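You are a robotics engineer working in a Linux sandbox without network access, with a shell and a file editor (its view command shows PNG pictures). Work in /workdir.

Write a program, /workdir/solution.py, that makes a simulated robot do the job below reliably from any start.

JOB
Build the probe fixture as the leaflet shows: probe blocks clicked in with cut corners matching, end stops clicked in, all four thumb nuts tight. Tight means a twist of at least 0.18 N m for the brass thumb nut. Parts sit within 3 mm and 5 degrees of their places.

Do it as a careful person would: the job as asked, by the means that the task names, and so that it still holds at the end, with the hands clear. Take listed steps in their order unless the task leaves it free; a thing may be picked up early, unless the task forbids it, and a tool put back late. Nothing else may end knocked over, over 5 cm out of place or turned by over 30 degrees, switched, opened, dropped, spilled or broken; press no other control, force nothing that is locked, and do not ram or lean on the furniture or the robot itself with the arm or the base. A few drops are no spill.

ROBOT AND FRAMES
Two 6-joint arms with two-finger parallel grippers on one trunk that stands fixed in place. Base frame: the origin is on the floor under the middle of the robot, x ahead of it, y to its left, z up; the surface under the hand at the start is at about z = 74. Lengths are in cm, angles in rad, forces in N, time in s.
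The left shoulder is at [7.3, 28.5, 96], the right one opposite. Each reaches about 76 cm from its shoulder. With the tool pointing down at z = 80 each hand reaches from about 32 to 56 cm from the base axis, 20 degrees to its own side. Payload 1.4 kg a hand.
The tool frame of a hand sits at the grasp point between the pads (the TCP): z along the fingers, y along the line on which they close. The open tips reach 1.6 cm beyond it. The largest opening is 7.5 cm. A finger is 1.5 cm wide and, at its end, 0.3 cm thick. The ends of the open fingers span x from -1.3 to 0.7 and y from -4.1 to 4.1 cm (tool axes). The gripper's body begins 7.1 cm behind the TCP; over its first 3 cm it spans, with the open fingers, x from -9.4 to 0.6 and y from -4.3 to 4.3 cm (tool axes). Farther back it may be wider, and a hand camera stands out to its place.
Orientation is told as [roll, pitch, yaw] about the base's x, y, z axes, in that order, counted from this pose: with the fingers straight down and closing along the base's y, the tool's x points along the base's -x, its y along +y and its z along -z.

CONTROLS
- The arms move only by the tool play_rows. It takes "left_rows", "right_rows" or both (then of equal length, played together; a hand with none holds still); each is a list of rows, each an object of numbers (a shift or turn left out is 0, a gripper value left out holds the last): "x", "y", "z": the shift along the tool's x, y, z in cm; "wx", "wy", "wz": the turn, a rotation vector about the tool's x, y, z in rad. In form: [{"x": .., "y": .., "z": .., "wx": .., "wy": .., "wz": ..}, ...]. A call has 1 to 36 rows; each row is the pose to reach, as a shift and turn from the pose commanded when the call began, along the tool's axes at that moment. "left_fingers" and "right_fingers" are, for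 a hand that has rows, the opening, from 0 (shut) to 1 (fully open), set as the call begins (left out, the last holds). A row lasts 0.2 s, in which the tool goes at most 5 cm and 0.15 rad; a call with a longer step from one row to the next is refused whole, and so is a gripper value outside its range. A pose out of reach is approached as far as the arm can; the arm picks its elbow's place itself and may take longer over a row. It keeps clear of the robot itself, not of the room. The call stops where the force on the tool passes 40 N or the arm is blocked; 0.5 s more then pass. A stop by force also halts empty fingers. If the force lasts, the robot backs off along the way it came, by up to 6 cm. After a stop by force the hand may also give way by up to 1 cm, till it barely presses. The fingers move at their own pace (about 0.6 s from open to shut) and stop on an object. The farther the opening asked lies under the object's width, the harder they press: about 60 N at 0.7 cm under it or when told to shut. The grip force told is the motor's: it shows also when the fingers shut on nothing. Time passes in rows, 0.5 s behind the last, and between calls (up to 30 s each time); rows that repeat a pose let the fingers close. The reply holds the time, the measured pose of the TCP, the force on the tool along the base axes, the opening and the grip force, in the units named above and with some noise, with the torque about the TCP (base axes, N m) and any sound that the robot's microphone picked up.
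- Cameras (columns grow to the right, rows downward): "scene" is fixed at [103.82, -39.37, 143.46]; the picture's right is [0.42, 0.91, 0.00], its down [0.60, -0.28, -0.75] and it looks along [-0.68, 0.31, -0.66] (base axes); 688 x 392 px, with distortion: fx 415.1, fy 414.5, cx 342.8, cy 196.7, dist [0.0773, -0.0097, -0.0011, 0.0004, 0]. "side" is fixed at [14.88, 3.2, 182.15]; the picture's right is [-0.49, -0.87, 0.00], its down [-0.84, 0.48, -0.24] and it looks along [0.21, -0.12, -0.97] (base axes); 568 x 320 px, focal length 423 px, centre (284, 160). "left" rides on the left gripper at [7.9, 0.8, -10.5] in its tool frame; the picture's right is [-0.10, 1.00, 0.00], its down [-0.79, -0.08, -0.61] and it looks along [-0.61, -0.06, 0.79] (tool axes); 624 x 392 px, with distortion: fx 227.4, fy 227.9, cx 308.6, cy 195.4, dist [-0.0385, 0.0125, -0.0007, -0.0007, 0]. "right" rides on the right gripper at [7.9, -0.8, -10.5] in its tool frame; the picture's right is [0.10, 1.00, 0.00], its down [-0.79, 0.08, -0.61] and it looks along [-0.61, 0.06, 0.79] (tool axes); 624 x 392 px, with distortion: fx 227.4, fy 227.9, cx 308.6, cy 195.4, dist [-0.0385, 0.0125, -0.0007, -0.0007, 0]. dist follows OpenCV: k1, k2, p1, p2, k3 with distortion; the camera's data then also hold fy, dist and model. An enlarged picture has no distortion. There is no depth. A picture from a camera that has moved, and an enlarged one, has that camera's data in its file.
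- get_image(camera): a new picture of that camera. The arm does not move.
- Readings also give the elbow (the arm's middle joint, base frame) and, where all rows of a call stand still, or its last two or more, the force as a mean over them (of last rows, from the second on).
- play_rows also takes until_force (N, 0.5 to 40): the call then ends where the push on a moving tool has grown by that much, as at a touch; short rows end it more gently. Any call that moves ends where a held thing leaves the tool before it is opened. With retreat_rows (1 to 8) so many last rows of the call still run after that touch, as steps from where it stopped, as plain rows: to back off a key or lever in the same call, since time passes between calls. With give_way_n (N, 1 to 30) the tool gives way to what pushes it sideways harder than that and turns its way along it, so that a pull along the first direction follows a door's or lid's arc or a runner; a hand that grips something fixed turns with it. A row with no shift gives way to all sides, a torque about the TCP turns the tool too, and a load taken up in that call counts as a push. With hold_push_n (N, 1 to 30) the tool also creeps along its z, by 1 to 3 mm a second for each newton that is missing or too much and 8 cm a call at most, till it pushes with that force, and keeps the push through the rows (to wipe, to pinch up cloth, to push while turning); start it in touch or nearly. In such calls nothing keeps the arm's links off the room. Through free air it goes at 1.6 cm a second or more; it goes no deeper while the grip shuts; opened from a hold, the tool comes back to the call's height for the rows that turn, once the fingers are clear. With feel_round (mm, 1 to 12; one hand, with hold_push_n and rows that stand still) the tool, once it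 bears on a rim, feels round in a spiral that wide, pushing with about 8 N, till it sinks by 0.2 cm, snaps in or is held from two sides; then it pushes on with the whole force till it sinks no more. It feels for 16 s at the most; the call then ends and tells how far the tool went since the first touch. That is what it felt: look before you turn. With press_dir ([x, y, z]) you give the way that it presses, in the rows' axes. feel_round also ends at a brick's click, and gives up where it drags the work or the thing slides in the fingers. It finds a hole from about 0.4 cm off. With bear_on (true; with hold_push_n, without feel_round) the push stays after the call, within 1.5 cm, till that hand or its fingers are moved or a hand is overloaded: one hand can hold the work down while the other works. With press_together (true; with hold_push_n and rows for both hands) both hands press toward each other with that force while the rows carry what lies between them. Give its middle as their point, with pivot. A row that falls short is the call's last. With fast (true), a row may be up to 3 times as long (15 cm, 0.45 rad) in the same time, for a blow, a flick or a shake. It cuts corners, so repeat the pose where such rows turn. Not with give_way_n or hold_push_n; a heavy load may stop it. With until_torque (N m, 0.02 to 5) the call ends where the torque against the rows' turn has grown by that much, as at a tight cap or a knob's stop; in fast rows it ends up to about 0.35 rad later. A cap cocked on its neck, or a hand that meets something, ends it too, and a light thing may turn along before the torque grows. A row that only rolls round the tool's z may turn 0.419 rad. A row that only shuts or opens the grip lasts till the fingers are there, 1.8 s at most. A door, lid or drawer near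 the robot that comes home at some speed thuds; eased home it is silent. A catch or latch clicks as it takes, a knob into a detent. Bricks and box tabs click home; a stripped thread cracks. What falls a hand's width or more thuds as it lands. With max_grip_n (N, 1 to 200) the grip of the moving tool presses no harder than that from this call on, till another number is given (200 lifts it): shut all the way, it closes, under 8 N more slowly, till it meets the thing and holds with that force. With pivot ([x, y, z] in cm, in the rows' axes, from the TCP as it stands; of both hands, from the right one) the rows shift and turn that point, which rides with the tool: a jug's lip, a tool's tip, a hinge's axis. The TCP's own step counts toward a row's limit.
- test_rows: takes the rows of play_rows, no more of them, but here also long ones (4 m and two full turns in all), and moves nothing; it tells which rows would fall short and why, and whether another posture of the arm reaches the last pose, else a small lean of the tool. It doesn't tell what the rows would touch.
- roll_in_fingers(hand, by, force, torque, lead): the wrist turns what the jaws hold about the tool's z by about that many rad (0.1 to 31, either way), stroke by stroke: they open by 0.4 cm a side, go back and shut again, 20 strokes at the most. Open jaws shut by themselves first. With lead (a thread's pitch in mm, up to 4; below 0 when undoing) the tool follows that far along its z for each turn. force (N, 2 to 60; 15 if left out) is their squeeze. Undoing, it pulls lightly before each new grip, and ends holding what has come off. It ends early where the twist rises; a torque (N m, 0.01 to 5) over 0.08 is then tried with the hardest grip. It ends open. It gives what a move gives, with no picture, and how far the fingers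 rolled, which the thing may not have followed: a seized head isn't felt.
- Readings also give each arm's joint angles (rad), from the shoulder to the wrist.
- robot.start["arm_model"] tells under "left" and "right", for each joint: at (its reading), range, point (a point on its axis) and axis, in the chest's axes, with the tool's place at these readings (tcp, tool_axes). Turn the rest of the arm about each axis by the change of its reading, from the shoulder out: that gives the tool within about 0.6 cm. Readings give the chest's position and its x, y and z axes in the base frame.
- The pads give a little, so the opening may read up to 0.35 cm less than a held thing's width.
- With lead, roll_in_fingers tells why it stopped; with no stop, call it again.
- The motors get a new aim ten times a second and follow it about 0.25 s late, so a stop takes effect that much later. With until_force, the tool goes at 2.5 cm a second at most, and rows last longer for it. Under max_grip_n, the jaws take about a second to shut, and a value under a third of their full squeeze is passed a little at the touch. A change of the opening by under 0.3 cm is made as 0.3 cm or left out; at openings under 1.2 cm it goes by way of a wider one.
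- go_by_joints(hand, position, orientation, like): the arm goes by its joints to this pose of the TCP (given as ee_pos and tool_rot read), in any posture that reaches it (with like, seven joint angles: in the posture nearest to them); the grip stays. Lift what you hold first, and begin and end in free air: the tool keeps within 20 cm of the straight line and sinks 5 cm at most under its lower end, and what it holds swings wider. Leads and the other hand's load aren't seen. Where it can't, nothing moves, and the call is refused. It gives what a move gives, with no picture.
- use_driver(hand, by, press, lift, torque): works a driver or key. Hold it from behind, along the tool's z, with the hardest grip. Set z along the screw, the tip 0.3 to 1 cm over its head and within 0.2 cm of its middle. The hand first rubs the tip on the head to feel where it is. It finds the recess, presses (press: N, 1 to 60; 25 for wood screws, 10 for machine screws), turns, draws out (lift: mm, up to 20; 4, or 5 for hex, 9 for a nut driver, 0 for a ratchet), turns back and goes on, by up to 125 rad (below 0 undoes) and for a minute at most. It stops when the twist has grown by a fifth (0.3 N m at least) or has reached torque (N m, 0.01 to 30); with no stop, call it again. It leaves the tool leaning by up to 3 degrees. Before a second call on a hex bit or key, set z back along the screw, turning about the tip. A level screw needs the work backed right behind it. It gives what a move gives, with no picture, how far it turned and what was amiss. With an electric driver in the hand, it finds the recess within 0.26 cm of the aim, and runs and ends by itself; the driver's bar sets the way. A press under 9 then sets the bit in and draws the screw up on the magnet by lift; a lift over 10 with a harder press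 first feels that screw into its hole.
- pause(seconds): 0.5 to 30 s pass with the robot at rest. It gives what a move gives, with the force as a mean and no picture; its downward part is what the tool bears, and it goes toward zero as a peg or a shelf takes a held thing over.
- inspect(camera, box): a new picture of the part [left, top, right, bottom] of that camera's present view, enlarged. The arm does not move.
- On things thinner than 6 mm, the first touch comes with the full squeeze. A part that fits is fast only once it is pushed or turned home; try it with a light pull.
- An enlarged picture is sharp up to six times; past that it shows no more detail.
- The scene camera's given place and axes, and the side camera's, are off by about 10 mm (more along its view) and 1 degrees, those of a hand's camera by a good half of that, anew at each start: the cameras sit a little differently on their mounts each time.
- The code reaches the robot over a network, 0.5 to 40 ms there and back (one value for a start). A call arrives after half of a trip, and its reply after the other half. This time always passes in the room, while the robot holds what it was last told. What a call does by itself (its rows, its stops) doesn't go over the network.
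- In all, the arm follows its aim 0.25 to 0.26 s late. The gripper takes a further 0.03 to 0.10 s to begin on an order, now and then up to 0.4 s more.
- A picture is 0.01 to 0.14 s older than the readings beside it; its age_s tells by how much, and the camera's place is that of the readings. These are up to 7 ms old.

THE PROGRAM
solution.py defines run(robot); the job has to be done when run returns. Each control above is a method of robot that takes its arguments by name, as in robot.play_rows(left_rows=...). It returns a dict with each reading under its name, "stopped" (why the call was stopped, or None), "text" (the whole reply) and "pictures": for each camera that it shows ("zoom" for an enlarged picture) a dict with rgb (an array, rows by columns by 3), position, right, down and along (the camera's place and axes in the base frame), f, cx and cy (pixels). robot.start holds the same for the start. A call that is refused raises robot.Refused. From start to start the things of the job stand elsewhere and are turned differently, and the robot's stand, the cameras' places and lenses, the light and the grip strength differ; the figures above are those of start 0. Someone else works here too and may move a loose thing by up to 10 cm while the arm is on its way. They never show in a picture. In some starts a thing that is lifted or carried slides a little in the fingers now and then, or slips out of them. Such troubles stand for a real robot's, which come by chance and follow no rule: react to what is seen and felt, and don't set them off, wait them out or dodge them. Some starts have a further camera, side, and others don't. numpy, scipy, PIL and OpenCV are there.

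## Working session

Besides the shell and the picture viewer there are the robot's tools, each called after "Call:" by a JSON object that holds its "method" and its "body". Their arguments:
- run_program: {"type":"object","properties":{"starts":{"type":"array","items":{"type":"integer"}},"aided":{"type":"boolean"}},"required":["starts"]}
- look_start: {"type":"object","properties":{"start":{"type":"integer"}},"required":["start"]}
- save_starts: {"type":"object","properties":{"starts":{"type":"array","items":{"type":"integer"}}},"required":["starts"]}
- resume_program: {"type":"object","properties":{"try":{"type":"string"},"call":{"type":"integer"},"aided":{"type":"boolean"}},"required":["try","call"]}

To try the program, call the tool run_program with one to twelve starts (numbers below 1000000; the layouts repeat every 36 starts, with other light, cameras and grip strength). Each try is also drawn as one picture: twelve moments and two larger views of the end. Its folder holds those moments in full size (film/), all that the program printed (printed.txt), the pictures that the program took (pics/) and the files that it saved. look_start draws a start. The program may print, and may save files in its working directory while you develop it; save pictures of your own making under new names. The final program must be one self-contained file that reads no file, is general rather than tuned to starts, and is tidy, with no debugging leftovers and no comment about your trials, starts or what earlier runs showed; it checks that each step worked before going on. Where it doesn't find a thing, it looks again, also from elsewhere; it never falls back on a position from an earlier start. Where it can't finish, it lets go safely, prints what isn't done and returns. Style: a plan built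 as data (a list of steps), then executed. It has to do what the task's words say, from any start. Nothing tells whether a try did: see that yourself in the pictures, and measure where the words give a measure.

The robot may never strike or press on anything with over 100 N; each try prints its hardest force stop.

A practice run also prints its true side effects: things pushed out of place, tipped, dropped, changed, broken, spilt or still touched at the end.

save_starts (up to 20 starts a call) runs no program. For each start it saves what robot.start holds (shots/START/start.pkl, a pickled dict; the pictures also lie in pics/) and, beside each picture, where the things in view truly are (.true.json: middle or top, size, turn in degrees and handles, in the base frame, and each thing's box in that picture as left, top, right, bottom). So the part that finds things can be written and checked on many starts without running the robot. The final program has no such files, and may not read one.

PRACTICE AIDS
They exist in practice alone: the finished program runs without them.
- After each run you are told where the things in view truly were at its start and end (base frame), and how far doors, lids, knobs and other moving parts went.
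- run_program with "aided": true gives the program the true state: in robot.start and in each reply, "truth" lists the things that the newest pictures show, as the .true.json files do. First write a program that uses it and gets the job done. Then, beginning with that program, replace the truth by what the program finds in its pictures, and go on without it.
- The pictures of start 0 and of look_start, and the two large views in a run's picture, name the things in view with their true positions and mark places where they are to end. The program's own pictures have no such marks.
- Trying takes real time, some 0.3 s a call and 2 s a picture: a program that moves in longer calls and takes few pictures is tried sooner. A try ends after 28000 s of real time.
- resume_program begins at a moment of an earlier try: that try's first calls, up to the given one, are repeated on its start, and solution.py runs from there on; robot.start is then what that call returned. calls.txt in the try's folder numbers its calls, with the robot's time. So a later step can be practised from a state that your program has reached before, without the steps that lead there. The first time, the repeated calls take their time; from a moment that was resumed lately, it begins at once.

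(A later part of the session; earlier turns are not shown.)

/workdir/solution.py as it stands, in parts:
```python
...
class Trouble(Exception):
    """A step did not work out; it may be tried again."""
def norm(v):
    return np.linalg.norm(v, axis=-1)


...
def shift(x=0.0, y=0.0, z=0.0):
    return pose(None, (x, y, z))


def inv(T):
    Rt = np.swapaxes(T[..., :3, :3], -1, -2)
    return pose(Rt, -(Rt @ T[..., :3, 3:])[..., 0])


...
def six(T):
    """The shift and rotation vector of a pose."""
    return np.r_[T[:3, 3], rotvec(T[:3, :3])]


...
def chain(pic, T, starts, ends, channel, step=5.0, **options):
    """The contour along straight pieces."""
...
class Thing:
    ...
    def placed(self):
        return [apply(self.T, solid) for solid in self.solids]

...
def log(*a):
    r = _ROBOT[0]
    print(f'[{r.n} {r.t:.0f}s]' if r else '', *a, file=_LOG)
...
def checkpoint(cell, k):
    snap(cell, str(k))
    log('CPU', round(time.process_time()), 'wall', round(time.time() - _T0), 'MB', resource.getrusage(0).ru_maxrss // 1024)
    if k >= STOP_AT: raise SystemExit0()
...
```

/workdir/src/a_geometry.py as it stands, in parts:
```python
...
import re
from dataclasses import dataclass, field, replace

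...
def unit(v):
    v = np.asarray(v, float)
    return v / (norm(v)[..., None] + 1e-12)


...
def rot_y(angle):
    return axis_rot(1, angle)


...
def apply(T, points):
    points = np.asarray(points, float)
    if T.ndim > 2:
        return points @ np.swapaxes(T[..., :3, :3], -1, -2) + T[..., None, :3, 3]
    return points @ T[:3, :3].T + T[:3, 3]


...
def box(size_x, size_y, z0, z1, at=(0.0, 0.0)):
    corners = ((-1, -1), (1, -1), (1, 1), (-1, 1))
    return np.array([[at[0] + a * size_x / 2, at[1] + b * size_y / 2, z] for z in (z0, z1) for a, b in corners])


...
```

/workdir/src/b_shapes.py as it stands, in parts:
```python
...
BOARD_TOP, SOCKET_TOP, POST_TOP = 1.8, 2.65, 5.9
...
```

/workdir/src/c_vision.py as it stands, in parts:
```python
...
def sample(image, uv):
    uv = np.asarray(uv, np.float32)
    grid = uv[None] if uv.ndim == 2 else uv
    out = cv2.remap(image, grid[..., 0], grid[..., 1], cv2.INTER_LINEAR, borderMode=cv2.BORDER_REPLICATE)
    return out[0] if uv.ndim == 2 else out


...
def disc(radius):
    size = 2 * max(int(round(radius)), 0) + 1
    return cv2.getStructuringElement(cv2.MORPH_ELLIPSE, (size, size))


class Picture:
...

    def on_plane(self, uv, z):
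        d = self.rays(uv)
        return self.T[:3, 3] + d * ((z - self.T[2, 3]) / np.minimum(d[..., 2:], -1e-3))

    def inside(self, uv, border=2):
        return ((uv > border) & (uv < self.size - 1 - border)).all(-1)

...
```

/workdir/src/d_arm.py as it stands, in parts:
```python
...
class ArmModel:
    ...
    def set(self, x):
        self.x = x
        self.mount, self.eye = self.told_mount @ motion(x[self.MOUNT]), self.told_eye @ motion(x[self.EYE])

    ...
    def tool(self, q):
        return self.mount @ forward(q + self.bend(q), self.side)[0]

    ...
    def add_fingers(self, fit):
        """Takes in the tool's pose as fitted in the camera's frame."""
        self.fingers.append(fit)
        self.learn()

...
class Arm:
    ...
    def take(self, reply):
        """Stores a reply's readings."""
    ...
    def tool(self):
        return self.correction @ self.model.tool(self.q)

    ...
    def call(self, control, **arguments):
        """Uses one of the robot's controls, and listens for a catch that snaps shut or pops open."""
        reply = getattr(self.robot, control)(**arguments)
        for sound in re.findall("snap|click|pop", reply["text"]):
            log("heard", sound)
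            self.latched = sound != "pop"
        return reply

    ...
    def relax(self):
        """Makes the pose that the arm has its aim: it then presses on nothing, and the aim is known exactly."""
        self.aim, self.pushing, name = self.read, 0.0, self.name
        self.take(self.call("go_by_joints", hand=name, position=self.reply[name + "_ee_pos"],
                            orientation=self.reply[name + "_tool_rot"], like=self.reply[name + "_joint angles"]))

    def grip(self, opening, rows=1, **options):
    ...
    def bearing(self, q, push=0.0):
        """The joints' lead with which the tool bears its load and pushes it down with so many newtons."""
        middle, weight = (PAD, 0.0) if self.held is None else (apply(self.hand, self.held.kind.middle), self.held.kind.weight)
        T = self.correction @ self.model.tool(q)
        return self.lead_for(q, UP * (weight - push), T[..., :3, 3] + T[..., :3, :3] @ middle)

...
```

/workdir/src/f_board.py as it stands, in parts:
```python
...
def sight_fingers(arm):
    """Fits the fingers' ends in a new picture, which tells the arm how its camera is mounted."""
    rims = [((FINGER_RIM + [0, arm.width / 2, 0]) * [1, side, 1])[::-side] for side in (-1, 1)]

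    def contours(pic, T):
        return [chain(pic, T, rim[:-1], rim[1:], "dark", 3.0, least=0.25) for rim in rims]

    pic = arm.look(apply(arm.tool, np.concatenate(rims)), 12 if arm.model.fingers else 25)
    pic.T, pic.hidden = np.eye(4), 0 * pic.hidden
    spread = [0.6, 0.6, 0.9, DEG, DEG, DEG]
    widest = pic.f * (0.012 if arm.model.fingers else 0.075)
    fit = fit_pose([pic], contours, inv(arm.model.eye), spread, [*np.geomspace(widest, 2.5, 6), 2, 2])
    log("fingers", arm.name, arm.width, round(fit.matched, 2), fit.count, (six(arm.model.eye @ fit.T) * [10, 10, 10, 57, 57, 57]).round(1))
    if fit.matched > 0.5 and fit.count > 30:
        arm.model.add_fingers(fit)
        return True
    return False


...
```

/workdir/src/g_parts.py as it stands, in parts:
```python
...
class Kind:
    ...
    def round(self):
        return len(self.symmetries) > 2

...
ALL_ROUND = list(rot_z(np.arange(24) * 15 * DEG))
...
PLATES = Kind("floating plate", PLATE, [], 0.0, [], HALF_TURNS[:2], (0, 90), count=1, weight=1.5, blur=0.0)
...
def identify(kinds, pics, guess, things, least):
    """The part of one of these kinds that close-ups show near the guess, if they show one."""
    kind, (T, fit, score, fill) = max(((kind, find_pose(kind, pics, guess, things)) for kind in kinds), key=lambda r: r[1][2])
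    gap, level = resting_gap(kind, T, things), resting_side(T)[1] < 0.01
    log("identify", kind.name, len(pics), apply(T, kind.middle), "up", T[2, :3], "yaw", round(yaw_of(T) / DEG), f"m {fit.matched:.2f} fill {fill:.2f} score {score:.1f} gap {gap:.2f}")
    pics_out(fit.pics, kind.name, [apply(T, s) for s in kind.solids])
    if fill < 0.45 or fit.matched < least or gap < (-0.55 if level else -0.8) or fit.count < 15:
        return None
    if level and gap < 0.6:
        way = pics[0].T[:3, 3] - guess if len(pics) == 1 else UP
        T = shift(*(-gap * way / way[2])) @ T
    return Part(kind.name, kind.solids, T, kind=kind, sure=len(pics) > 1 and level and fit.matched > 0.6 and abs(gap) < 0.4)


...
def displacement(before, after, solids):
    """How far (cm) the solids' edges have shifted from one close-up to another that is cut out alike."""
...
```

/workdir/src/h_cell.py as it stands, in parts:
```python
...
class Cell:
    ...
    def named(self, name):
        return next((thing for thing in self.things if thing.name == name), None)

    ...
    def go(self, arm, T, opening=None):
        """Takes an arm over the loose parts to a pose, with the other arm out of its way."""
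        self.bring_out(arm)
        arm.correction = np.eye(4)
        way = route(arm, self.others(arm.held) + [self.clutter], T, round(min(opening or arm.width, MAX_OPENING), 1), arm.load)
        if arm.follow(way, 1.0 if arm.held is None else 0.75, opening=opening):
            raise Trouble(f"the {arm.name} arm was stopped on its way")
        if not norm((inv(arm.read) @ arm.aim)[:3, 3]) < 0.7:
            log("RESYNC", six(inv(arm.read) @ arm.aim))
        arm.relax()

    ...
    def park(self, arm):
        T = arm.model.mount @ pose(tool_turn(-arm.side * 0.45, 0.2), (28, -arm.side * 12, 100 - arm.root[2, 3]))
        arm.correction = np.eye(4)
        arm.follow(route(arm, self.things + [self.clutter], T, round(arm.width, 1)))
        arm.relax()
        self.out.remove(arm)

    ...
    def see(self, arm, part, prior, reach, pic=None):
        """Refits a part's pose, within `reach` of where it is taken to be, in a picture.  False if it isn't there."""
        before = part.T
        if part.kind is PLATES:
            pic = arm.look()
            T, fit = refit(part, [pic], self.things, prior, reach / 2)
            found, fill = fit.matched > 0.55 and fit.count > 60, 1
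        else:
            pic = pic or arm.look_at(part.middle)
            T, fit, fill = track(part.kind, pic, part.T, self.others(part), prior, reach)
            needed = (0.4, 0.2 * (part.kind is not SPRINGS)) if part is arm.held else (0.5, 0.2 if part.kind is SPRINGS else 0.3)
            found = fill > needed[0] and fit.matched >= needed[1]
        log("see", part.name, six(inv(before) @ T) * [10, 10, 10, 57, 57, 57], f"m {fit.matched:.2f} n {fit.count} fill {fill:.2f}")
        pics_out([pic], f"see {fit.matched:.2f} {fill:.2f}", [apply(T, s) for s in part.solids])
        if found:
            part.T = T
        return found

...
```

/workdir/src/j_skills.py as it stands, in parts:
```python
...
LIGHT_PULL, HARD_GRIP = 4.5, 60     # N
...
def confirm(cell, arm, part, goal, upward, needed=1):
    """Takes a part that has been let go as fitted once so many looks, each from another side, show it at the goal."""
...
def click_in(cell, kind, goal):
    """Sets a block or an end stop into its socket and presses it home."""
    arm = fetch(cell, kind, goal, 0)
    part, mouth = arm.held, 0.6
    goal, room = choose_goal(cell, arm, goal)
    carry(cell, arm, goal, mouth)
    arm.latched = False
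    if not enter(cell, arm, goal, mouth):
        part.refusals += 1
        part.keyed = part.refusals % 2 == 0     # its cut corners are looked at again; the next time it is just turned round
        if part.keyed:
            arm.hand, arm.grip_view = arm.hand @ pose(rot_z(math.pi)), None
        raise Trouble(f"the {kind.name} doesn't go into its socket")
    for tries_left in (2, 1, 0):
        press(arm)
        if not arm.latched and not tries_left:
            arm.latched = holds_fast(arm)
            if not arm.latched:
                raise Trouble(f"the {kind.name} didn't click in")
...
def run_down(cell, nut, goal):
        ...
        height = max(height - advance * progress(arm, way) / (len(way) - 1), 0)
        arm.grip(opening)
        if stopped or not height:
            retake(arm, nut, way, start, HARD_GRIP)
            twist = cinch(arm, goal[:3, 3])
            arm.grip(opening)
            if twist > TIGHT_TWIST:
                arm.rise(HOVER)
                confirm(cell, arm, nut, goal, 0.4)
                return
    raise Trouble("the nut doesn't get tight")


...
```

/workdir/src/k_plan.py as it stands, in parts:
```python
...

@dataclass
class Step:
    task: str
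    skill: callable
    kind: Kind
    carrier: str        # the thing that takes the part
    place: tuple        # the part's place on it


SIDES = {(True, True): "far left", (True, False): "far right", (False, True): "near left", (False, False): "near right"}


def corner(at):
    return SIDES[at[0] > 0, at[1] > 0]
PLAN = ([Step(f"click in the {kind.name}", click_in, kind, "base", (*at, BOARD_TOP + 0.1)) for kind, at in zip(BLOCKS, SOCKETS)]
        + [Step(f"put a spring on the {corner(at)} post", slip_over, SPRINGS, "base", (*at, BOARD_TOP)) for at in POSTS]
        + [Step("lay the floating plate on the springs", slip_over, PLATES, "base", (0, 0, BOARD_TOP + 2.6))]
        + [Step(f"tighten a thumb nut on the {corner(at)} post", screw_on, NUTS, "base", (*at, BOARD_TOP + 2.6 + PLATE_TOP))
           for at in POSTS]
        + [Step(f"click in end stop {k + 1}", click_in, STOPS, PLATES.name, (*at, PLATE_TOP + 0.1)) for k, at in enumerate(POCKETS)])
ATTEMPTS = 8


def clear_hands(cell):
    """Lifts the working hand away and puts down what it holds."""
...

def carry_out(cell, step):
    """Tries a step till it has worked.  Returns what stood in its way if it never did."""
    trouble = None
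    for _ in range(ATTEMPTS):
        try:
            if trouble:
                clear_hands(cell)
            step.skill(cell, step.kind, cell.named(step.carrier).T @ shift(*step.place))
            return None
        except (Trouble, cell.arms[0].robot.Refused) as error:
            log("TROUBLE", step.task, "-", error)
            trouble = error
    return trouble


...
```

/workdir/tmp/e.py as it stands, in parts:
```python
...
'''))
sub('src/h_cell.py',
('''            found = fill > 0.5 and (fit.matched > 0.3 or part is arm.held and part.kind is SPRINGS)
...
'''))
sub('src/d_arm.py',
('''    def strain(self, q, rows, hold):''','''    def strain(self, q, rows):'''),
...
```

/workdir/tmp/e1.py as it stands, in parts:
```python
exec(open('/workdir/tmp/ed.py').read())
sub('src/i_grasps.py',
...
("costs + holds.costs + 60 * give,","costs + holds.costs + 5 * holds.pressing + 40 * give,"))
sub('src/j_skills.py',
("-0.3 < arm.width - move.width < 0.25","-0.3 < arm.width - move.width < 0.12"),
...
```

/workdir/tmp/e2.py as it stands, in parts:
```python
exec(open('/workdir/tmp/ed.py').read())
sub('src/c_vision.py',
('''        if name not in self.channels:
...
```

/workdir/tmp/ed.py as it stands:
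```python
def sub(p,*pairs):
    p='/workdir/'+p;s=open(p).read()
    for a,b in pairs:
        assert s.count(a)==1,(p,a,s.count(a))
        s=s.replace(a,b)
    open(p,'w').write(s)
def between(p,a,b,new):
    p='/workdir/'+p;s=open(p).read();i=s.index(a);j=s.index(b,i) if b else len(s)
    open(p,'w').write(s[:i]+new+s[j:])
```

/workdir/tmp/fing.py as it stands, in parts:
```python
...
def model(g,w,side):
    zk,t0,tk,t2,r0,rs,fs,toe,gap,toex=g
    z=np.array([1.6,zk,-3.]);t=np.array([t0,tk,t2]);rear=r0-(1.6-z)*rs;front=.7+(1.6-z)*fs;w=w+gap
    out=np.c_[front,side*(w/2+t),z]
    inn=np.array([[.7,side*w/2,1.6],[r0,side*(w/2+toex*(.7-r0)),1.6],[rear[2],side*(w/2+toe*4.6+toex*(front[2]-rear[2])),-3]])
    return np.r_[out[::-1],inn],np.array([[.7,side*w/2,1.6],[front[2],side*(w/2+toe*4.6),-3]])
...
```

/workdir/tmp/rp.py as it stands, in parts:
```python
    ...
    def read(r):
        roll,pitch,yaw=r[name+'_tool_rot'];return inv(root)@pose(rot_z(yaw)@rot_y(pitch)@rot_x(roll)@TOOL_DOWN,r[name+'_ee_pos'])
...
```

```bash
cd /workdir && cat > tmp/e60.py <<'EOF'
import sys; sys.path.insert(0,'/workdir/tmp')
from ed import *
sub('src/d_arm.py',
('''        reply = getattr(self.robot, control)(**arguments)
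''','''        try:
            reply = getattr(self.robot, control)(**arguments)
        except self.robot.Refused as refusal:
            raise Trouble(f"{control} was refused ({refusal})") from refusal
'''),
('''        self.aim, self.pushing, name = self.read, 0.0, self.name
        self.take(self.call("go_by_joints", hand=name, position=self.reply[name + "_ee_pos"],
                            orientation=self.reply[name + "_tool_rot"], like=self.reply[name + "_joint angles"]))
''','''        name = self.name
        reply = self.call("go_by_joints", hand=name, position=self.reply[name + "_ee_pos"],
                          orientation=self.reply[name + "_tool_rot"], like=self.reply[name + "_joint angles"])
        self.aim, self.pushing = self.read, 0.0
        self.take(reply)
'''))
sub('src/f_board.py',
('''        arm.model.add_fingers(fit)
        return True
    return False
''','''        arm.model.add_fingers(fit)
'''))
sub('src/h_cell.py',
('''        before = part.T
        if part.kind is PLATES:''','''        if part.kind is PLATES:'''),
('six(inv(before) @ T) * [10','six(inv(part.T) @ T) * [10'),
('''        if not norm((inv(arm.read) @ arm.aim)[:3, 3]) < 0.7:
            log("RESYNC", six(inv(arm.read) @ arm.aim))
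''',''))
sub('src/g_parts.py',
('kind, (T, fit, score, fill) = max(','kind, (T, fit, _, fill) = max('),
(' score {score:.1f}',''))
sub('src/j_skills.py',
('''                confirm(cell, arm, nut, goal, 0.4)
                return
''','''                confirm(cell, arm, nut, goal, 0.4)
                print(f"A thumb nut is tight: its twist read {twist:.2f} N m.")
                return
'''))
between('src/k_plan.py','@dataclass\nclass Step','SIDES =','''@dataclass
class Step:
    task: str
    skill: callable
    kind: Kind
    carrier: str        # the thing that takes the part
    place: tuple        # the part's place on it

    def carry_out(self, cell):
        self.skill(cell, self.kind, cell.named(self.carrier).T @ shift(*self.place))


''')
sub('src/k_plan.py',('ATTEMPTS = 8\n','''ATTEMPTS = 12
SETBACKS = (Trouble, ValueError, cv2.error)     # the last two come of pictures that leave a fit without a solution
'''))
between('src/k_plan.py','def carry_out(cell, step)',None,'''def persist(cell, task, action):
    """Tries an action, from empty hands, till it has worked."""
    for attempt in range(ATTEMPTS):
        try:
            if attempt:
                clear_hands(cell)
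            return action(cell)
        except SETBACKS as setback:
            log("TROUBLE", task, "-", setback)
            print(f"While trying to {task}: {setback}.")
    raise Trouble(f"all {ATTEMPTS} attempts to {task} failed")


def park_arms(cell):
    for arm in list(cell.out):
        cell.park(arm)


def withdraw(cell):
    """Leaves both hands empty and clear of the work."""
    for action in (clear_hands, park_arms):
        try:
            action(cell)
        except SETBACKS as setback:
            print(f"While withdrawing: {setback}.")


def run(robot):
    cell, to_do = Cell(robot), list(PLAN)
    try:
        persist(cell, "survey the table", Cell.survey)
        checkpoint(cell, 0)
        while to_do:
            persist(cell, to_do[0].task, to_do[0].carry_out)
            log("DONE", to_do[0].task)
            to_do.pop(0)
            checkpoint(cell, len(PLAN) - len(to_do))
    except Trouble as trouble:
        print(f"Gave up: {trouble}. Not done: " + "; ".join(step.task for step in to_do) + ".")
    else:
        print("The probe fixture is built.")
    withdraw(cell)
''')
EOF
python3 tmp/e60.py
cat > final.py <<'EOF'
"""Concatenates src/*.py and strips the development statements."""
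import ast, glob, builtins, sys
src = ''.join(open(p).read() for p in sorted(glob.glob('/workdir/src/[a-z]_*.py')))
lines = src.split('\n'); drop = set()
for n in ast.walk(ast.parse(src)):
    if isinstance(n, ast.Expr) and isinstance(n.value, ast.Call) and getattr(n.value.func, 'id', '') in ('log', 'pics_out', 'checkpoint'):
        drop |= set(range(n.lineno - 1, n.end_lineno))
out = '\n'.join(l for i, l in enumerate(lines) if i not in drop)
open('/workdir/solution.py', 'w').write(out)
tree = ast.parse(out)
loads = {n.id for n in ast.walk(tree) if isinstance(n, ast.Name) and isinstance(n.ctx, ast.Load)} | {n.attr for n in ast.walk(tree) if isinstance(n, ast.Attribute) and isinstance(n.ctx, ast.Load)}
stores = {n.id for n in ast.walk(tree) if isinstance(n, ast.Name) and isinstance(n.ctx, ast.Store)} | {n.attr for n in ast.walk(tree) if isinstance(n, ast.Attribute) and isinstance(n.ctx, ast.Store)}
defs = {n.name for n in ast.walk(tree) if isinstance(n, (ast.FunctionDef, ast.ClassDef))}
imps = {(a.asname or a.name) for n in ast.walk(tree) if isinstance(n, (ast.Import, ast.ImportFrom)) for a in n.names}
args = {a.arg for n in ast.walk(tree) if isinstance(n, ast.arguments) for a in n.args + n.kwonlyargs + [x for x in (n.vararg, n.kwarg) if x]}
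exc = {n.name for n in ast.walk(tree) if isinstance(n, ast.ExceptHandler)}
print('never used:', sorted((stores | defs | imps) - loads))
print('undefined:', sorted({n.id for n in ast.walk(tree) if isinstance(n, ast.Name)} - stores - defs - imps - args - exc - set(dir(builtins))))
for f in ast.walk(tree):
    if isinstance(f, ast.FunctionDef):
        st = {n.id for n in ast.walk(f) if isinstance(n, ast.Name) and isinstance(n.ctx, ast.Store)} | {a.arg for a in f.args.args}
        ld = {n.id for n in ast.walk(f) if isinstance(n, ast.Name) and isinstance(n.ctx, ast.Load)}
        if st - ld - {'_', 'self'}: print('unused in', f.name, st - ld - {'_', 'self'})
L = out.split('\n')
print(len(L), 'lines;', {w: sum(len(l) > w for l in L) for w in (120, 125, 130, 140)})
EOF
python3 final.py; awk 'length>120 {print FILENAME": "FNR": "length}' solution.py | wc -l; grep -n "^# ---" -B3 solution.py | head -70
```

```text
never used: ['_', '__init__', 'field', 'on_plane', 'run']
undefined: []
unused in wiry {'v'}
2628 lines; {120: 64, 125: 38, 130: 19, 140: 4}
64
20-
21-cv2.setNumThreads(1)
22-
23:# ---------------------------------------------------------------- geometry
--
177-        return np.where(a > 0, np.where(b > 0, 2, t), 0).max(-1) < np.where((a <= 0) & (b > 0), t, 1).min(-1)
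178-
179-
180:# ---------------------------------------------------------------- shapes of the kit and the gripper
--
242-    balls = np.array(balls)
243-    return balls[:, :3], balls[:, 3] + 0.05 * np.maximum(0.5 - balls[:, 2], 0)
244-
245:# ---------------------------------------------------------------- pictures and shape fitting
--
522-    count = int((np.abs(error + J @ step) < 1.3).sum())
523-    return Fit(T, information[:6, :6], count / max(seen, 1), count, [pic.moved(s) for pic, s in zip(pics, shifts)])
524-
525:# ---------------------------------------------------------------- the arms
--
900-        return self.look(point + box(span - 2, span - 2, -2, 2)).closeup(point, span)
901-
902-
903:# ---------------------------------------------------------------- the workplace and free moves
--
1024-    return T[keep], q[keep]
1025-
1026-
1027:# ---------------------------------------------------------------- finding the board, calibrating the arms
--
1190-    raise Trouble("the board could not be seen well enough")
1191-
1192-
1193:# ---------------------------------------------------------------- the loose parts and how they lie
--
1518-    return norm(np.subtract(place, n)) / CLOSEUP_SCALE if likeness > 0.4 else np.inf
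1519-
1520-
1521:# ---------------------------------------------------------------- the cell: both arms and all that is known
--
1847-        return parts
1848-
1849-
1850:# ---------------------------------------------------------------- planning grasps and regrasps
--
2095-    return move
2096-
2097-
2098:# ---------------------------------------------------------------- taking, carrying and fitting parts
--
2542-    nut.T = goal
2543-
2544-
2545:# ---------------------------------------------------------------- the plan
```

```bash
cd /workdir && python3 - <<'EOF'
import sys; sys.path.insert(0,'/workdir/tmp')
from ed import *
sub('src/a_geometry.py',('dataclass, field, replace','dataclass, replace'))
between('src/c_vision.py','    def on_plane','    def inside','')
for f in ('c_vision','d_arm'):
    p=f'/workdir/src/{f}.py'; s=open(p).read(); open(p,'w').write('\n\n'+s.lstrip('\n'))
EOF
python3 final.py; cp solution.py tmp/before_wrap.py; grep -n "on_plane" exp/dev*.py; for f in src/*.py; do awk -v f=$f 'length>120 && $1 !~ /^(log|pics_out)\(/ {print f":"FNR":"$0}' $f; done
```

```text
never used: ['_', '__init__', 'run']
undefined: []
unused in wiry {'v'}
2626 lines; {120: 64, 125: 38, 130: 19, 140: 4}
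src/c_vision.py:113:    lines = cv2.morphologyEx(cv2.morphologyEx(lines, cv2.MORPH_CLOSE, disc(0.3 * scale)), cv2.MORPH_OPEN, disc(0.2 * scale))
src/d_arm.py:193:        self.held = self.hand = self.grip_view = None   # the part in the fingers, its pose in the tool's frame, its picture
src/d_arm.py:291:        middle, weight = (PAD, 0.0) if self.held is None else (apply(self.hand, self.held.kind.middle), self.held.kind.weight)
src/d_arm.py:372:        data = self.call("inspect", camera=self.name, box=[round(float(v), 1) for v in (*low, *high)])["pictures"]["zoom"]
src/e_room.py:99:        for way in sorted(itertools.product(outs, ins, [last]), key=lambda way: norm(np.diff([first, *way], axis=0)).sum()):
src/e_room.py:120:    keep = np.flatnonzero((arm.slack(q) > 0.12) & (T[:, 2, 3] > margin + 1) & (steep > steepness[0]) & (steep < steepness[1]))[:160]
src/f_board.py:54:            contours.append((owner, contour.only(pic.inside(pic.project(contour.points), -40) & (pic.depth(contour.points) > 3))))
src/f_board.py:83:        starts = [np.eye(4)] + [shift(z=z) @ spot([pic], "board", BOARD_TOP + z, BOARD_PATTERN, (0, 0), (8, 8), SMALL_TURNS)
src/f_board.py:109:    rim = np.concatenate([np.c_[0 * t - 0.3, y + 0 * t, z * t] for y, z in (((t - 0.5) * wide, 0), (wide / 2, high), (-wide / 2, high))])
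src/f_board.py:118:            seen = pic.inside(a) & pic.inside(b) & (pic.depth(inner) > 4) & (sample(pic.hidden, a) + sample(pic.hidden, b) == 0)
src/f_board.py:160:        gain = np.linalg.slogdet(J @ model.covariance @ np.swapaxes(J, 1, 2) + typical)[1] - np.linalg.slogdet(typical)[1]
src/g_parts.py:67:SPRINGS = Kind("spring", SPRING, ["wire"], 0.0, [np.eye(3)], ALL_ROUND + [rot_y(math.pi) @ R for R in ALL_ROUND], (0,), 0,
src/g_parts.py:69:NUTS = Kind("thumb nut", NUT, ["brass", "brass"], 0.12, [np.eye(3), rot_x(math.pi)], ALL_ROUND, (0,), bore=0.42, grip=35)
src/g_parts.py:70:STOPS = Kind("end stop", STOP, ["orange", "orange"], 0.08, [rot_x(k * math.pi / 2) for k in range(4)], HALF_TURNS[:2], (0, 90))
src/g_parts.py:76:BOARD_SIDES = [box(0, 23, 0, BOARD_TOP, (x, 0)) for x in (-8, 8)] + [box(16, 0, 0, BOARD_TOP, (0, y)) for y in (-11.5, 11.5)]
src/g_parts.py:261:    kind, (T, fit, _, fill) = max(((kind, find_pose(kind, pics, guess, things)) for kind in kinds), key=lambda r: r[1][2])
src/g_parts.py:270:    return Part(kind.name, kind.solids, T, kind=kind, sure=len(pics) > 1 and level and fit.matched > 0.6 and abs(gap) < 0.4)
src/g_parts.py:287:        edge, eye = chain(pic, P, np.r_[sole, sole], np.r_[np.roll(sole, 1, 0), top], None, 1.0), apply(inv(P), pic.T[:3, 3])
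src/h_cell.py:35:                       Thing("surroundings", [box(20, 140, 0, 16, (40, 0)), box(90, 10, 0, 80, (0, -72))], np.eye(4), False)]
src/h_cell.py:65:        way = route(arm, self.others(arm.held) + [self.clutter], T, round(min(opening or arm.width, MAX_OPENING), 1), arm.load)
src/h_cell.py:93:        costs = np.array([np.abs(away[k] - far) for k in (0, 1) for far in (32, 44)] + [np.abs(away.max(0) - far) for far in (36, 46)])
src/h_cell.py:136:            needed = (0.4, 0.2 * (part.kind is not SPRINGS)) if part is arm.held else (0.5, 0.2 if part.kind is SPRINGS else 0.3)
src/h_cell.py:148:            tools, q = viewpoints(arm, self.things + [self.clutter], point, 16, 25, self.rng, 1.5, lean=0.6, steepness=steepness)
src/h_cell.py:151:                hidden = np.any([[thing.hides(probe, eyes) for probe in probes] for thing in self.others(part) if thing.solid], 0)
src/h_cell.py:163:            arm = self.look_from(point, part, steepness, lambda way: 3 * np.minimum(norm(way - ways[-1]), 0.5 * len(ways)))
src/h_cell.py:217:        shown = (np.abs(xy - middle) < TILE * 0.88).all(-1) & (xy[..., 1] < -0.13) & (unit(way)[..., 2] > 0.62) & (norm(way) < 44)
src/h_cell.py:259:            value = np.max([pic.channel(kind.colour.replace("wire", "distant wire")) * (1 - decoys(pic, kind, self.things, grow))
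src/h_cell.py:261:            seen = pic.inside(uv, 4) & (sample(pic.hidden, uv) == 0) & (pic.depth(grid) > 4) & ~self.trunk.hides(pic.T[:3, 3], grid)
src/h_cell.py:271:            self.find_flat(Thing("tray", TRAY, marks=TRAY_MARKS, fixed=True), TRAY_TOP, TRAY_PATTERN, (0, -28), (12, 12), SMALL_TURNS)
src/h_cell.py:281:                        and not sample(pic.hidden, pic.project(point[None]))[0] and not self.trunk.hides(pic.T[:3, 3], point, 0.8)]
src/h_cell.py:289:                    pic.paint([point + box(1.6, 1.6, -0.6, 0.6)] + (part.placed() if part else []), 0.35 * pic.f / pic.T[2, 3], pic.explained)
src/h_cell.py:295:            + 0.7 * ((y > 20) & (y < 44) & (np.abs(x) < 14)) * (PLATES in kinds) + sum(6 * bump(TABLE, hint, 6) for hint in self.hints)
src/h_cell.py:329:        """The parts of a kind that are still to be fitted; sought if one is lost or no known one promises to be taken."""
src/i_grasps.py:23:        offsets = np.array([(x, 0, z) for x in (0, -0.3, 0.3, -0.55, 0.55) for z in (0, -0.3, -0.6, 0.2, 0.4, 0.6, 0.8)])
src/i_grasps.py:26:        grid = np.stack(np.meshgrid(np.linspace(-1, 1, 15) * (not kind.round), 0, np.linspace(-1, 1, 15)), -1).reshape(-1, 3)
src/i_grasps.py:129:        self.sides = np.array([np.eye(3), rot_y(math.pi / 2), rot_y(-math.pi / 2)] + [rot_y(math.pi)] * (kind in (NUTS, STOPS))
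src/i_grasps.py:131:        self.poses = rested(kind, (np.array(ALL_ROUND) @ self.sides[:, None])[:, None], spots[:, None]).reshape(len(self.sides), -1, 4, 4)
src/i_grasps.py:133:        table = np.where(level, squeeze_costs(clearance([], self.poses[:, :1, None] @ holds.tools, 2.0, cap=0.5), 0.05, 0.45), np.inf)
src/i_grasps.py:135:        for (a, arm), (side, classes) in itertools.product(enumerate(arms), enumerate(np.isfinite(table + holds.costs).any(-1))):
src/i_grasps.py:136:            self.reach[a, side][:, classes] = rest_costs(arm, self.poses[side][:, None] @ holds.tools[classes, 0], things)
src/i_grasps.py:139:            taking[:, side] = self.reach[:, side].reshape(len(arms), len(spots), len(ALL_ROUND), -1).min(2).repeat(len(ALL_ROUND), 1)
src/i_grasps.py:144:            self.costs = np.array([putting[:, :, self.tipped(np.arange(len(holds.tools)), tip)] + 0.45 * tip ** 2 for tip in tips])
src/i_grasps.py:157:        return rested(self.kind, self.poses[side, node, :3, :3] @ tools[landing] @ tools[c].T, self.spots[node // len(ALL_ROUND)])
src/i_grasps.py:184:        + 3 * ramp(between.mean(1), 0.55, 0.15) + 2 * norm((apply(inv(tools), part.middle[None])[:, 0] - centre)[:, ::2]) ** 2
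src/i_grasps.py:187:    return tools, (high - low)[:, 1], np.ceil(spans / 0.3) * 0.3, np.where(on_pins | (between.mean(1) < 0.15), np.inf, costs)
src/i_grasps.py:207:            total = costs[k] + values + rest_costs(arm, poses @ hold, things) + 8 * ramp(clearance([], poses @ hold, spans[k]), 0.1, -0.6)
src/i_grasps.py:218:    finish = np.array([hold_costs(arm, kind, goals, others, sweep, 2.0 if kind in BLOCKS else np.inf)[0] for arm in arms]) \
src/i_grasps.py:244:        moves.append(Move(costs[index], arm, copies[which[index]], holds.tools[index], holds.widths[index[0]], openings[index]))
src/j_skills.py:5:PECKS = 0.13 * np.array([(0, 0), (0, 0), (1, 0), (-1, 0), (0, 1), (0, -1), (1.3, 1.3), (-1.3, -1.3), (1.3, -1.3), (-1.3, 1.3),
src/j_skills.py:16:    face = unit(across * [1, 1, 0]) if kind.round and abs(across[2]) < 0.7 else np.round(across / np.abs(across).max() * 0.5001)
src/j_skills.py:26:    across, down = unit(np.cross(apply(arm.hand, arm.held.kind.middle) - arm.model.eye[:3, 3], [0, 1, 0])), arm.tool[2, :3] * [1, 0, 1]
src/j_skills.py:43:        if arm.grip_view and displacement(arm.grip_view, pic, [apply(arm.grip_view.T @ inv(pic.T), solid) for solid in part.placed()]) < 0.08:
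src/j_skills.py:125:    costs = rest_costs(arm, tools, cell.others(arm.held)) + 20 * ramp(clearance([], tools, 2.0), 0.2, -1.0) + 2 * (np.arange(len(turns)) > 0)[:, None, None]
src/j_skills.py:173:    gaps = np.array([clearance(cell.others(arm.held), tools, round(arm.width + more, 1), cap=0.4) for more in (0.0, NARROW, WIDE)])
src/j_skills.py:174:    costs = reach_costs(arm, tools, cell.others(arm.held), 0.015) + 10 * ramp(gaps[1], 0.4, -0.6) + 0.2 * np.nan_to_num(np.abs(arm.joints(tools) - arm.q).max(-1))
src/j_skills.py:259:    """Whether what the fingers hold resists a light pull, which would lift a free hand by as much as the joints give."""
src/j_skills.py:260:    start, give = arm.tool[2, 3], (arm.model.tool(arm.q + arm.bearing(arm.q, -LIGHT_PULL)) - arm.model.tool(arm.q))[2, 3]
src/j_skills.py:277:            arm = cell.look_from(point, part, (0.55, 0.95), lambda way: 3 * np.min([norm(way - w) for w in ways], 0).clip(0, 0.7))
src/j_skills.py:283:        needed -= bool(found and norm(away[:2]) < 0.4 and abs(away[2]) < upward and tilt_of(inv(goal) @ part.T) < 5 * DEG)
src/j_skills.py:306:        part.keyed = part.refusals % 2 == 0     # its cut corners are looked at again; the next time it is just turned round
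src/j_skills.py:377:    poses = shift(z=-THREAD_LENGTH) @ widest_arc(cell, arm, nut, inv(arm.hand)[None], goal[:3, 3] + THREAD_LENGTH * UP)[1]
src/k_plan.py:24:PLAN = ([Step(f"click in the {kind.name}", click_in, kind, "base", (*at, BOARD_TOP + 0.1)) for kind, at in zip(BLOCKS, SOCKETS)]
src/k_plan.py:27:        + [Step(f"tighten a thumb nut on the {corner(at)} post", screw_on, NUTS, "base", (*at, BOARD_TOP + 2.6 + PLATE_TOP))
src/k_plan.py:29:        + [Step(f"click in end stop {k + 1}", click_in, STOPS, PLATES.name, (*at, PLATE_TOP + 0.1)) for k, at in enumerate(POCKETS)])
```

```bash
cd /workdir && cp -r src tmp/src_prewrap && cat > tmp/wrap.py <<'EOF'
import ast, re, sys
B = {  # file: {line: [text before which to break, ...]}
'c_vision': {113: ['cv2.MORPH_OPEN, disc(0.2']},
'd_arm': {291: ['else (apply'], 372: ['box=[round']},
'e_room': {99: ['key=lambda way'], 120: ['& (steep > steep']},
'f_board': {54: ['& (pic.depth'], 83: ['SMALL_TURNS)'], 109: ['for y, z in'], 118: ['& (sample(pic.hidden, a)'], 160: ['- np.linalg.slogdet(typical)']},
'g_parts': {67: ['(0,), 0,'], 69: ['bore=0.42'], 70: ['HALF_TURNS[:2]'], 76: ['+ [box(16'], 261: ['key=lambda r'], 270: ['sure=len']},
'h_cell': {35: ['np.eye(4), False)]'], 65: ['round(min(opening'], 93: ['+ [np.abs(away.max'], 136: ['else (0.5'], 148: ['lean=0.6'], 151: ['for thing in self.others'],
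           163: ['lambda way'], 217: ['& (unit(way)'], 259: ['* (1 - decoys'], 261: ['& ~self.trunk'], 271: ['(0, -28)'], 281: ['and not self.trunk'],
           289: ['0.35 * pic.f'], 295: ['+ sum(6 * bump']},
'i_grasps': {23: ['for z in'], 26: ['-1).reshape'], 129: ['+ [rot_y(math.pi)] *'], 131: ['spots[:, None])'], 133: ['0.05, 0.45)'], 135: ['enumerate(np.isfinite'],
             136: ['things)'], 139: ['.min(2)'], 144: ['for tip in tips'], 157: ['self.spots[node'], 184: ['+ 2 * norm((apply'], 187: ['np.where(on_pins'],
             207: ['+ 8 * ramp'], 218: ['for arm in arms'], 244: ['holds.widths[index'],},
'j_skills': {5: ['(1.3, -1.3), (-1.3, 1.3)'], 16: ['else np.round'], 43: ['[apply(arm.grip_view.T'], 125: ['+ 2 * (np.arange'], 173: ['for more in'], 174: ['+ 0.2 * np.nan'],
             277: ['lambda way'], 283: ['and tilt_of'], 377: ['goal[:3, 3] + THREAD']},
'k_plan': {24: ['for kind, at'], 27: ['(*at, BOARD_TOP + 2.6'], 29: ['for k, at']},
}
for f, todo in B.items():
    p = f'/workdir/src/{f}.py'; s = open(p).read(); L = s.split('\n')
    for n in sorted(todo, reverse=True):
        line = L[n - 1]; i = line.rindex(todo[n][0])
        stack = []
        for k, l in enumerate(L[:n - 1] + [line[:i]]):
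            l = re.sub(r'"[^"]*"', lambda m: ' ' * len(m.group()), l).split('#')[0] if '"""' not in l else ''
            if not l.startswith(' ') and l.strip(): stack = []
            if l.strip().startswith(('def ', 'return ')): stack = []
            for c, ch in enumerate(l):
                if ch in '([{': stack.append(c + 1)
                elif ch in ')]}' and stack: stack.pop()
        ind = len(line) - len(line.lstrip())
        if stack: new = [line[:i].rstrip(), ' ' * stack[-1] + line[i:]]
        else: new = [line[:i].rstrip() + ' \\', ' ' * (ind + (0 if L[n - 2].endswith('\\') else 4)) + line[i:]]
        L[n - 1:n] = new
        print(f, n); print('\n'.join(new))
    t = '\n'.join(L); assert ast.dump(ast.parse(t)) == ast.dump(ast.parse(s)), f
    open(p, 'w').write(t)
EOF
python3 tmp/wrap.py > tmp/wrap.out; grep -v "^[a-z]_[a-z]* [0-9]*$" tmp/wrap.out | awk 'NR%2==0' ; for f in src/*.py; do awk -v f=$f 'length>120 && $1 !~ /^(log|pics_out)\(/ {print f":"FNR":"$0}' $f; done
```

```text
                             cv2.MORPH_OPEN, disc(0.2 * scale))
                         box=[round(float(v), 1) for v in (*low, *high)])["pictures"]["zoom"]
            else (apply(self.hand, self.held.kind.middle), self.held.kind.weight)
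                          & (steep > steepness[0]) & (steep < steepness[1]))[:160]
                          key=lambda way: norm(np.diff([first, *way], axis=0)).sum()):
            - np.linalg.slogdet(typical)[1]
                & (sample(pic.hidden, a) + sample(pic.hidden, b) == 0)
                          for y, z in (((t - 0.5) * wide, 0), (wide / 2, high), (-wide / 2, high))])
                                                  SMALL_TURNS)
                                                 & (pic.depth(contour.points) > 3))))
                sure=len(pics) > 1 and level and fit.matched > 0.6 and abs(gap) < 0.4)
                                  key=lambda r: r[1][2])
    + [box(16, 0, 0, BOARD_TOP, (0, y)) for y in (-11.5, 11.5)]
             HALF_TURNS[:2], (0, 90))
            bore=0.42, grip=35)
               (0,), 0,
            + sum(6 * bump(TABLE, hint, 6) for hint in self.hints)
                              0.35 * pic.f / pic.T[2, 3], pic.explained)
                        and not self.trunk.hides(pic.T[:3, 3], point, 0.8)]
                           (0, -28), (12, 12), SMALL_TURNS)
                & ~self.trunk.hides(pic.T[:3, 3], grid)
                            * (1 - decoys(pic, kind, self.things, grow))
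            & (unit(way)[..., 2] > 0.62) & (norm(way) < 44)
                                 lambda way: 3 * np.minimum(norm(way - ways[-1]), 0.5 * len(ways)))
                                 for thing in self.others(part) if thing.solid], 0)
                                  lean=0.6, steepness=steepness)
                else (0.5, 0.2 if part.kind is SPRINGS else 0.3)
                         + [np.abs(away.max(0) - far) for far in (36, 46)])
                    round(min(opening or arm.width, MAX_OPENING), 1), arm.load)
                             np.eye(4), False)]
                          holds.widths[index[0]], openings[index]))
                       for arm in arms]) \
                + 8 * ramp(clearance([], poses @ hold, spans[k]), 0.1, -0.6)
        np.where(on_pins | (between.mean(1) < 0.15), np.inf, costs)
        + 2 * norm((apply(inv(tools), part.middle[None])[:, 0] - centre)[:, ::2]) ** 2
                      self.spots[node // len(ALL_ROUND)])
                                   for tip in tips])
                .min(2).repeat(len(ALL_ROUND), 1)
                                                         things)
                                                           enumerate(np.isfinite(table + holds.costs).any(-1))):
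                                              0.05, 0.45), np.inf)
                            spots[:, None]).reshape(len(self.sides), -1, 4, 4)
                              + [rot_y(math.pi)] * (kind in (NUTS, STOPS))
                        -1).reshape(-1, 3)
                            for z in (0, -0.3, -0.6, 0.2, 0.4, 0.6, 0.8)])
                                                 goal[:3, 3] + THREAD_LENGTH * UP)[1]
                       and tilt_of(inv(goal) @ part.T) < 5 * DEG)
                                 lambda way: 3 * np.min([norm(way - w) for w in ways], 0).clip(0, 0.7))
        + 0.2 * np.nan_to_num(np.abs(arm.joints(tools) - arm.q).max(-1))
                     for more in (0.0, NARROW, WIDE)])
        + 2 * (np.arange(len(turns)) > 0)[:, None, None]
                                          [apply(arm.grip_view.T @ inv(pic.T), solid) for solid in part.placed()]) < 0.08:
        else np.round(across / np.abs(across).max() * 0.5001)
                         (1.3, -1.3), (-1.3, 1.3),
           for k, at in enumerate(POCKETS)])
                (*at, BOARD_TOP + 2.6 + PLATE_TOP))
         for kind, at in zip(BLOCKS, SOCKETS)]
src/d_arm.py:193:        self.held = self.hand = self.grip_view = None   # the part in the fingers, its pose in the tool's frame, its picture
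src/g_parts.py:293:        edge, eye = chain(pic, P, np.r_[sole, sole], np.r_[np.roll(sole, 1, 0), top], None, 1.0), apply(inv(P), pic.T[:3, 3])
src/h_cell.py:343:        """The parts of a kind that are still to be fitted; sought if one is lost or no known one promises to be taken."""
src/j_skills.py:28:    across, down = unit(np.cross(apply(arm.hand, arm.held.kind.middle) - arm.model.eye[:3, 3], [0, 1, 0])), arm.tool[2, :3] * [1, 0, 1]
src/j_skills.py:46:                                          [apply(arm.grip_view.T @ inv(pic.T), solid) for solid in part.placed()]) < 0.08:
src/j_skills.py:265:    """Whether what the fingers hold resists a light pull, which would lift a free hand by as much as the joints give."""
src/j_skills.py:266:    start, give = arm.tool[2, 3], (arm.model.tool(arm.q + arm.bearing(arm.q, -LIGHT_PULL)) - arm.model.tool(arm.q))[2, 3]
src/j_skills.py:314:        part.keyed = part.refusals % 2 == 0     # its cut corners are looked at again; the next time it is just turned round
```

```bash
cd /workdir && python3 - <<'EOF'
import sys; sys.path.insert(0,'/workdir/tmp')
from ed import *
sub('src/d_arm.py',('''        self.held = self.hand = self.grip_view = None   # the part in the fingers, its pose in the tool's frame, its picture
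''','''        # The part in the fingers, its pose in the tool's frame, and its latest picture.
        self.held = self.hand = self.grip_view = None
'''))
sub('src/g_parts.py',('''        edge, eye = chain(pic, P, np.r_[sole, sole], np.r_[np.roll(sole, 1, 0), top], None, 1.0), apply(inv(P), pic.T[:3, 3])
''','''        edge = chain(pic, P, np.r_[sole, sole], np.r_[np.roll(sole, 1, 0), top], None, 1.0)
        eye = apply(inv(P), pic.T[:3, 3])
'''))
sub('src/h_cell.py',('''"""The parts of a kind that are still to be fitted; sought if one is lost or no known one promises to be taken."""''',
 '''"""The parts of a kind that are still to be fitted; sought if one is lost or the known ones keep failing."""'''))
sub('src/j_skills.py',
('''    across, down = unit(np.cross(apply(arm.hand, arm.held.kind.middle) - arm.model.eye[:3, 3], [0, 1, 0])), arm.tool[2, :3] * [1, 0, 1]
''','''    across = unit(np.cross(apply(arm.hand, arm.held.kind.middle) - arm.model.eye[:3, 3], [0, 1, 0]))
    down = arm.tool[2, :3] * [1, 0, 1]
'''),
('''        if arm.grip_view and displacement(arm.grip_view, pic,
                                          [apply(arm.grip_view.T @ inv(pic.T), solid) for solid in part.placed()]) < 0.08:
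''','''        old = arm.grip_view
        if old and displacement(old, pic, [apply(old.T @ inv(pic.T), solid) for solid in part.placed()]) < 0.08:
'''),
('"""Whether what the fingers hold resists a light pull, which would lift a free hand by as much as the joints give."""',
 '"""Whether what the fingers hold resists a light pull; a free hand would rise by as much as the joints give."""'),
('''    start, give = arm.tool[2, 3], (arm.model.tool(arm.q + arm.bearing(arm.q, -LIGHT_PULL)) - arm.model.tool(arm.q))[2, 3]
''','''    start = arm.tool[2, 3]
    give = (arm.model.tool(arm.q + arm.bearing(arm.q, -LIGHT_PULL)) - arm.model.tool(arm.q))[2, 3]
'''),
('''        part.refusals += 1
        part.keyed = part.refusals % 2 == 0     # its cut corners are looked at again; the next time it is just turned round
''','''        # By turns, the part's cut corners are looked at again or it is simply turned round.
        part.refusals += 1
        part.keyed = part.refusals % 2 == 0
'''))
sub('src/i_grasps.py',
('''            taking[:, side] = self.reach[:, side].reshape(len(arms), len(spots), len(ALL_ROUND), -1) \\
                .min(2).repeat(len(ALL_ROUND), 1)
''','''            any_yaw = self.reach[:, side].reshape(len(arms), len(spots), len(ALL_ROUND), -1).min(2)
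            taking[:, side] = any_yaw.repeat(len(ALL_ROUND), 1)
'''))
EOF
python3 final.py; python3 - <<'EOF'
import ast,difflib
a=ast.unparse(ast.parse(open('/workdir/tmp/before_wrap.py').read())).split('\n'); b=ast.unparse(ast.parse(open('/workdir/solution.py').read())).split('\n')
print('\n'.join(l[:170] for l in difflib.unified_diff(a,b,lineterm='',n=0)))
EOF
grep -n "#" solution.py | grep -v "# ----" | sed 's/.*#/#/' ; grep -n "open(\|import\|print(" solution.py; cat dryall; time python3 -c "import solution; print(len(solution.PLAN)); [print(s.task) for s in solution.PLAN]"
```

```text
never used: ['_', '__init__', 'run']
undefined: []
unused in wiry {'v'}
2688 lines; {120: 0, 125: 0, 130: 0, 140: 0}
--- 
+++ 
@@ -1294 +1294,2 @@
-        edge, eye = (chain(pic, P, np.r_[sole, sole], np.r_[np.roll(sole, 1, 0), top], None, 1.0), apply(inv(P), pic.T[:3, 3]))
+        edge = chain(pic, P, np.r_[sole, sole], np.r_[np.roll(sole, 1, 0), top], None, 1.0)
+        eye = apply(inv(P), pic.T[:3, 3])
@@ -1635 +1636 @@
-        """The parts of a kind that are still to be fitted; sought if one is lost or no known one promises to be taken."""
+        """The parts of a kind that are still to be fitted; sought if one is lost or the known ones keep failing."""
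@@ -1764 +1765,2 @@
-            taking[:, side] = self.reach[:, side].reshape(len(arms), len(spots), len(ALL_ROUND), -1).min(2).repeat(len(ALL_ROUND), 1)
+            any_yaw = self.reach[:, side].reshape(len(arms), len(spots), len(ALL_ROUND), -1).min(2)
+            taking[:, side] = any_yaw.repeat(len(ALL_ROUND), 1)
@@ -1883 +1885,2 @@
-    across, down = (unit(np.cross(apply(arm.hand, arm.held.kind.middle) - arm.model.eye[:3, 3], [0, 1, 0])), arm.tool[2, :3] * [1, 0, 1])
+    across = unit(np.cross(apply(arm.hand, arm.held.kind.middle) - arm.model.eye[:3, 3], [0, 1, 0]))
+    down = arm.tool[2, :3] * [1, 0, 1]
@@ -1899 +1902,2 @@
-        if arm.grip_view and displacement(arm.grip_view, pic, [apply(arm.grip_view.T @ inv(pic.T), solid) for solid in part.placed()]) < 0.08:
+        old = arm.grip_view
+        if old and displacement(old, pic, [apply(old.T @ inv(pic.T), solid) for solid in part.placed()]) < 0.08:
@@ -2085,2 +2089,3 @@
-    """Whether what the fingers hold resists a light pull, which would lift a free hand by as much as the joints give."""
-    start, give = (arm.tool[2, 3], (arm.model.tool(arm.q + arm.bearing(arm.q, -LIGHT_PULL)) - arm.model.tool(arm.q))[2, 3])
+    """Whether what the fingers hold resists a light pull; a free hand would rise by as much as the joints give."""
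+    start = arm.tool[2, 3]
+    give = (arm.model.tool(arm.q + arm.bearing(arm.q, -LIGHT_PULL)) - arm.model.tool(arm.q))[2, 3]
# A finger's sections from its end back: z, rear x, front x, thickness.
# The rim of a finger's end as its own camera sees it, from the outer face round to the rear edge.
# whether glare may turn the inner side white
# of the joints' springs, N m per rad
# the elbow's reading below which the arm is too stretched to be guided
# a posture well clear of the table and the trunk
# the middle of a finger's end, in the tool's frame
# The part in the fingers, its pose in the tool's frame, and its latest picture.
# False for a zone that is merely kept clear of
# shapes, with their channels and contour options, by which a camera finds it
# whether it is where it is to stay
# for each solid: its channel, or None if it doesn't show as a surface
# radius of the main solid's edges
# turns about the main solid's middle that leave it looking the same
# turns about the main solid's middle that give the same part
# the tool's yaws, in the part's frame, at which the fingers can take it
# radius of a hole along z
# the hardest squeeze for it, N
# N, where it matters to the arm
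# how far a picture may misplace it when it is in the fingers
# kinds whose colours may be taken for one another
# whether a block's cut corners have been seen
# whether its pose is known well enough to take it
# how often it has been tried
# how often it would not go into its socket
# the height of loose parts
# half the size of a survey picture, in focal lengths
# how much wider than a part the fingers open
# Fingertips that reach down to the shoulder of a part that clicks in would bear on the rim of its socket.
# whether the fingers merely nip the part, wherever they can
# N
# Twists as they are read, in N m.  The joints' friction adds about 0.1 to the nut's, which has to be 0.18 at least.
# By turns, the part's cut corners are looked at again or it is simply turned round.
# a spring slides down the last of its post by itself
# the thing that takes the part
# the part's place on it
# the last two come of pictures that leave a fit without a solution
8:import contextlib
9:import copy
10:import functools
11:import itertools
12:import math
13:import re
14:from dataclasses import dataclass, replace
16:import cv2
17:import numpy as np
18:from scipy.spatial import ConvexHull
19:from scipy.spatial.transform import Rotation
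2588:                print(f"A thumb nut is tight: its twist read {twist:.2f} N m.")
2658:            print(f"While trying to {task}: {setback}.")
2673:            print(f"While withdrawing: {setback}.")
2684:        print(f"Gave up: {trouble}. Not done: " + "; ".join(step.task for step in to_do) + ".")
2686:        print("The probe fixture is built.")
#!/bin/bash
cd /workdir; export OMP_NUM_THREADS=1
L=${@:-$(ls runs/03[4-9]*/snap_ex.pkl | sed 's/.*start//;s/\/.*//' | sort -nu)}
echo $L | tr ' ' '\n' | xargs -P2 -I{} sh -c 'python3 dry.py {} > tmp/dry_{}.txt 2>&1'
for s in $L; do cat tmp/dry_$s.txt; done | grep -v '^$' | cut -c1-220
17
click in the green probe block
click in the blue probe block
click in the yellow probe block
click in the red probe block
put a spring on the far left post
put a spring on the far right post
put a spring on the near left post
put a spring on the near right post
lay the floating plate on the springs
tighten a thumb nut on the far left post
tighten a thumb nut on the far right post
tighten a thumb nut on the near left post
tighten a thumb nut on the near right post
click in end stop 1
click in end stop 2
click in end stop 3
click in end stop 4
real	0m0.791s
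user	0m0.652s
sys	0m0.136s
```

```bash
cd /workdir && cp solution.py old/final_v1.py && md5sum solution.py
```

```text
52e6c09eeea3be185b240dc05a25548c  solution.py
```

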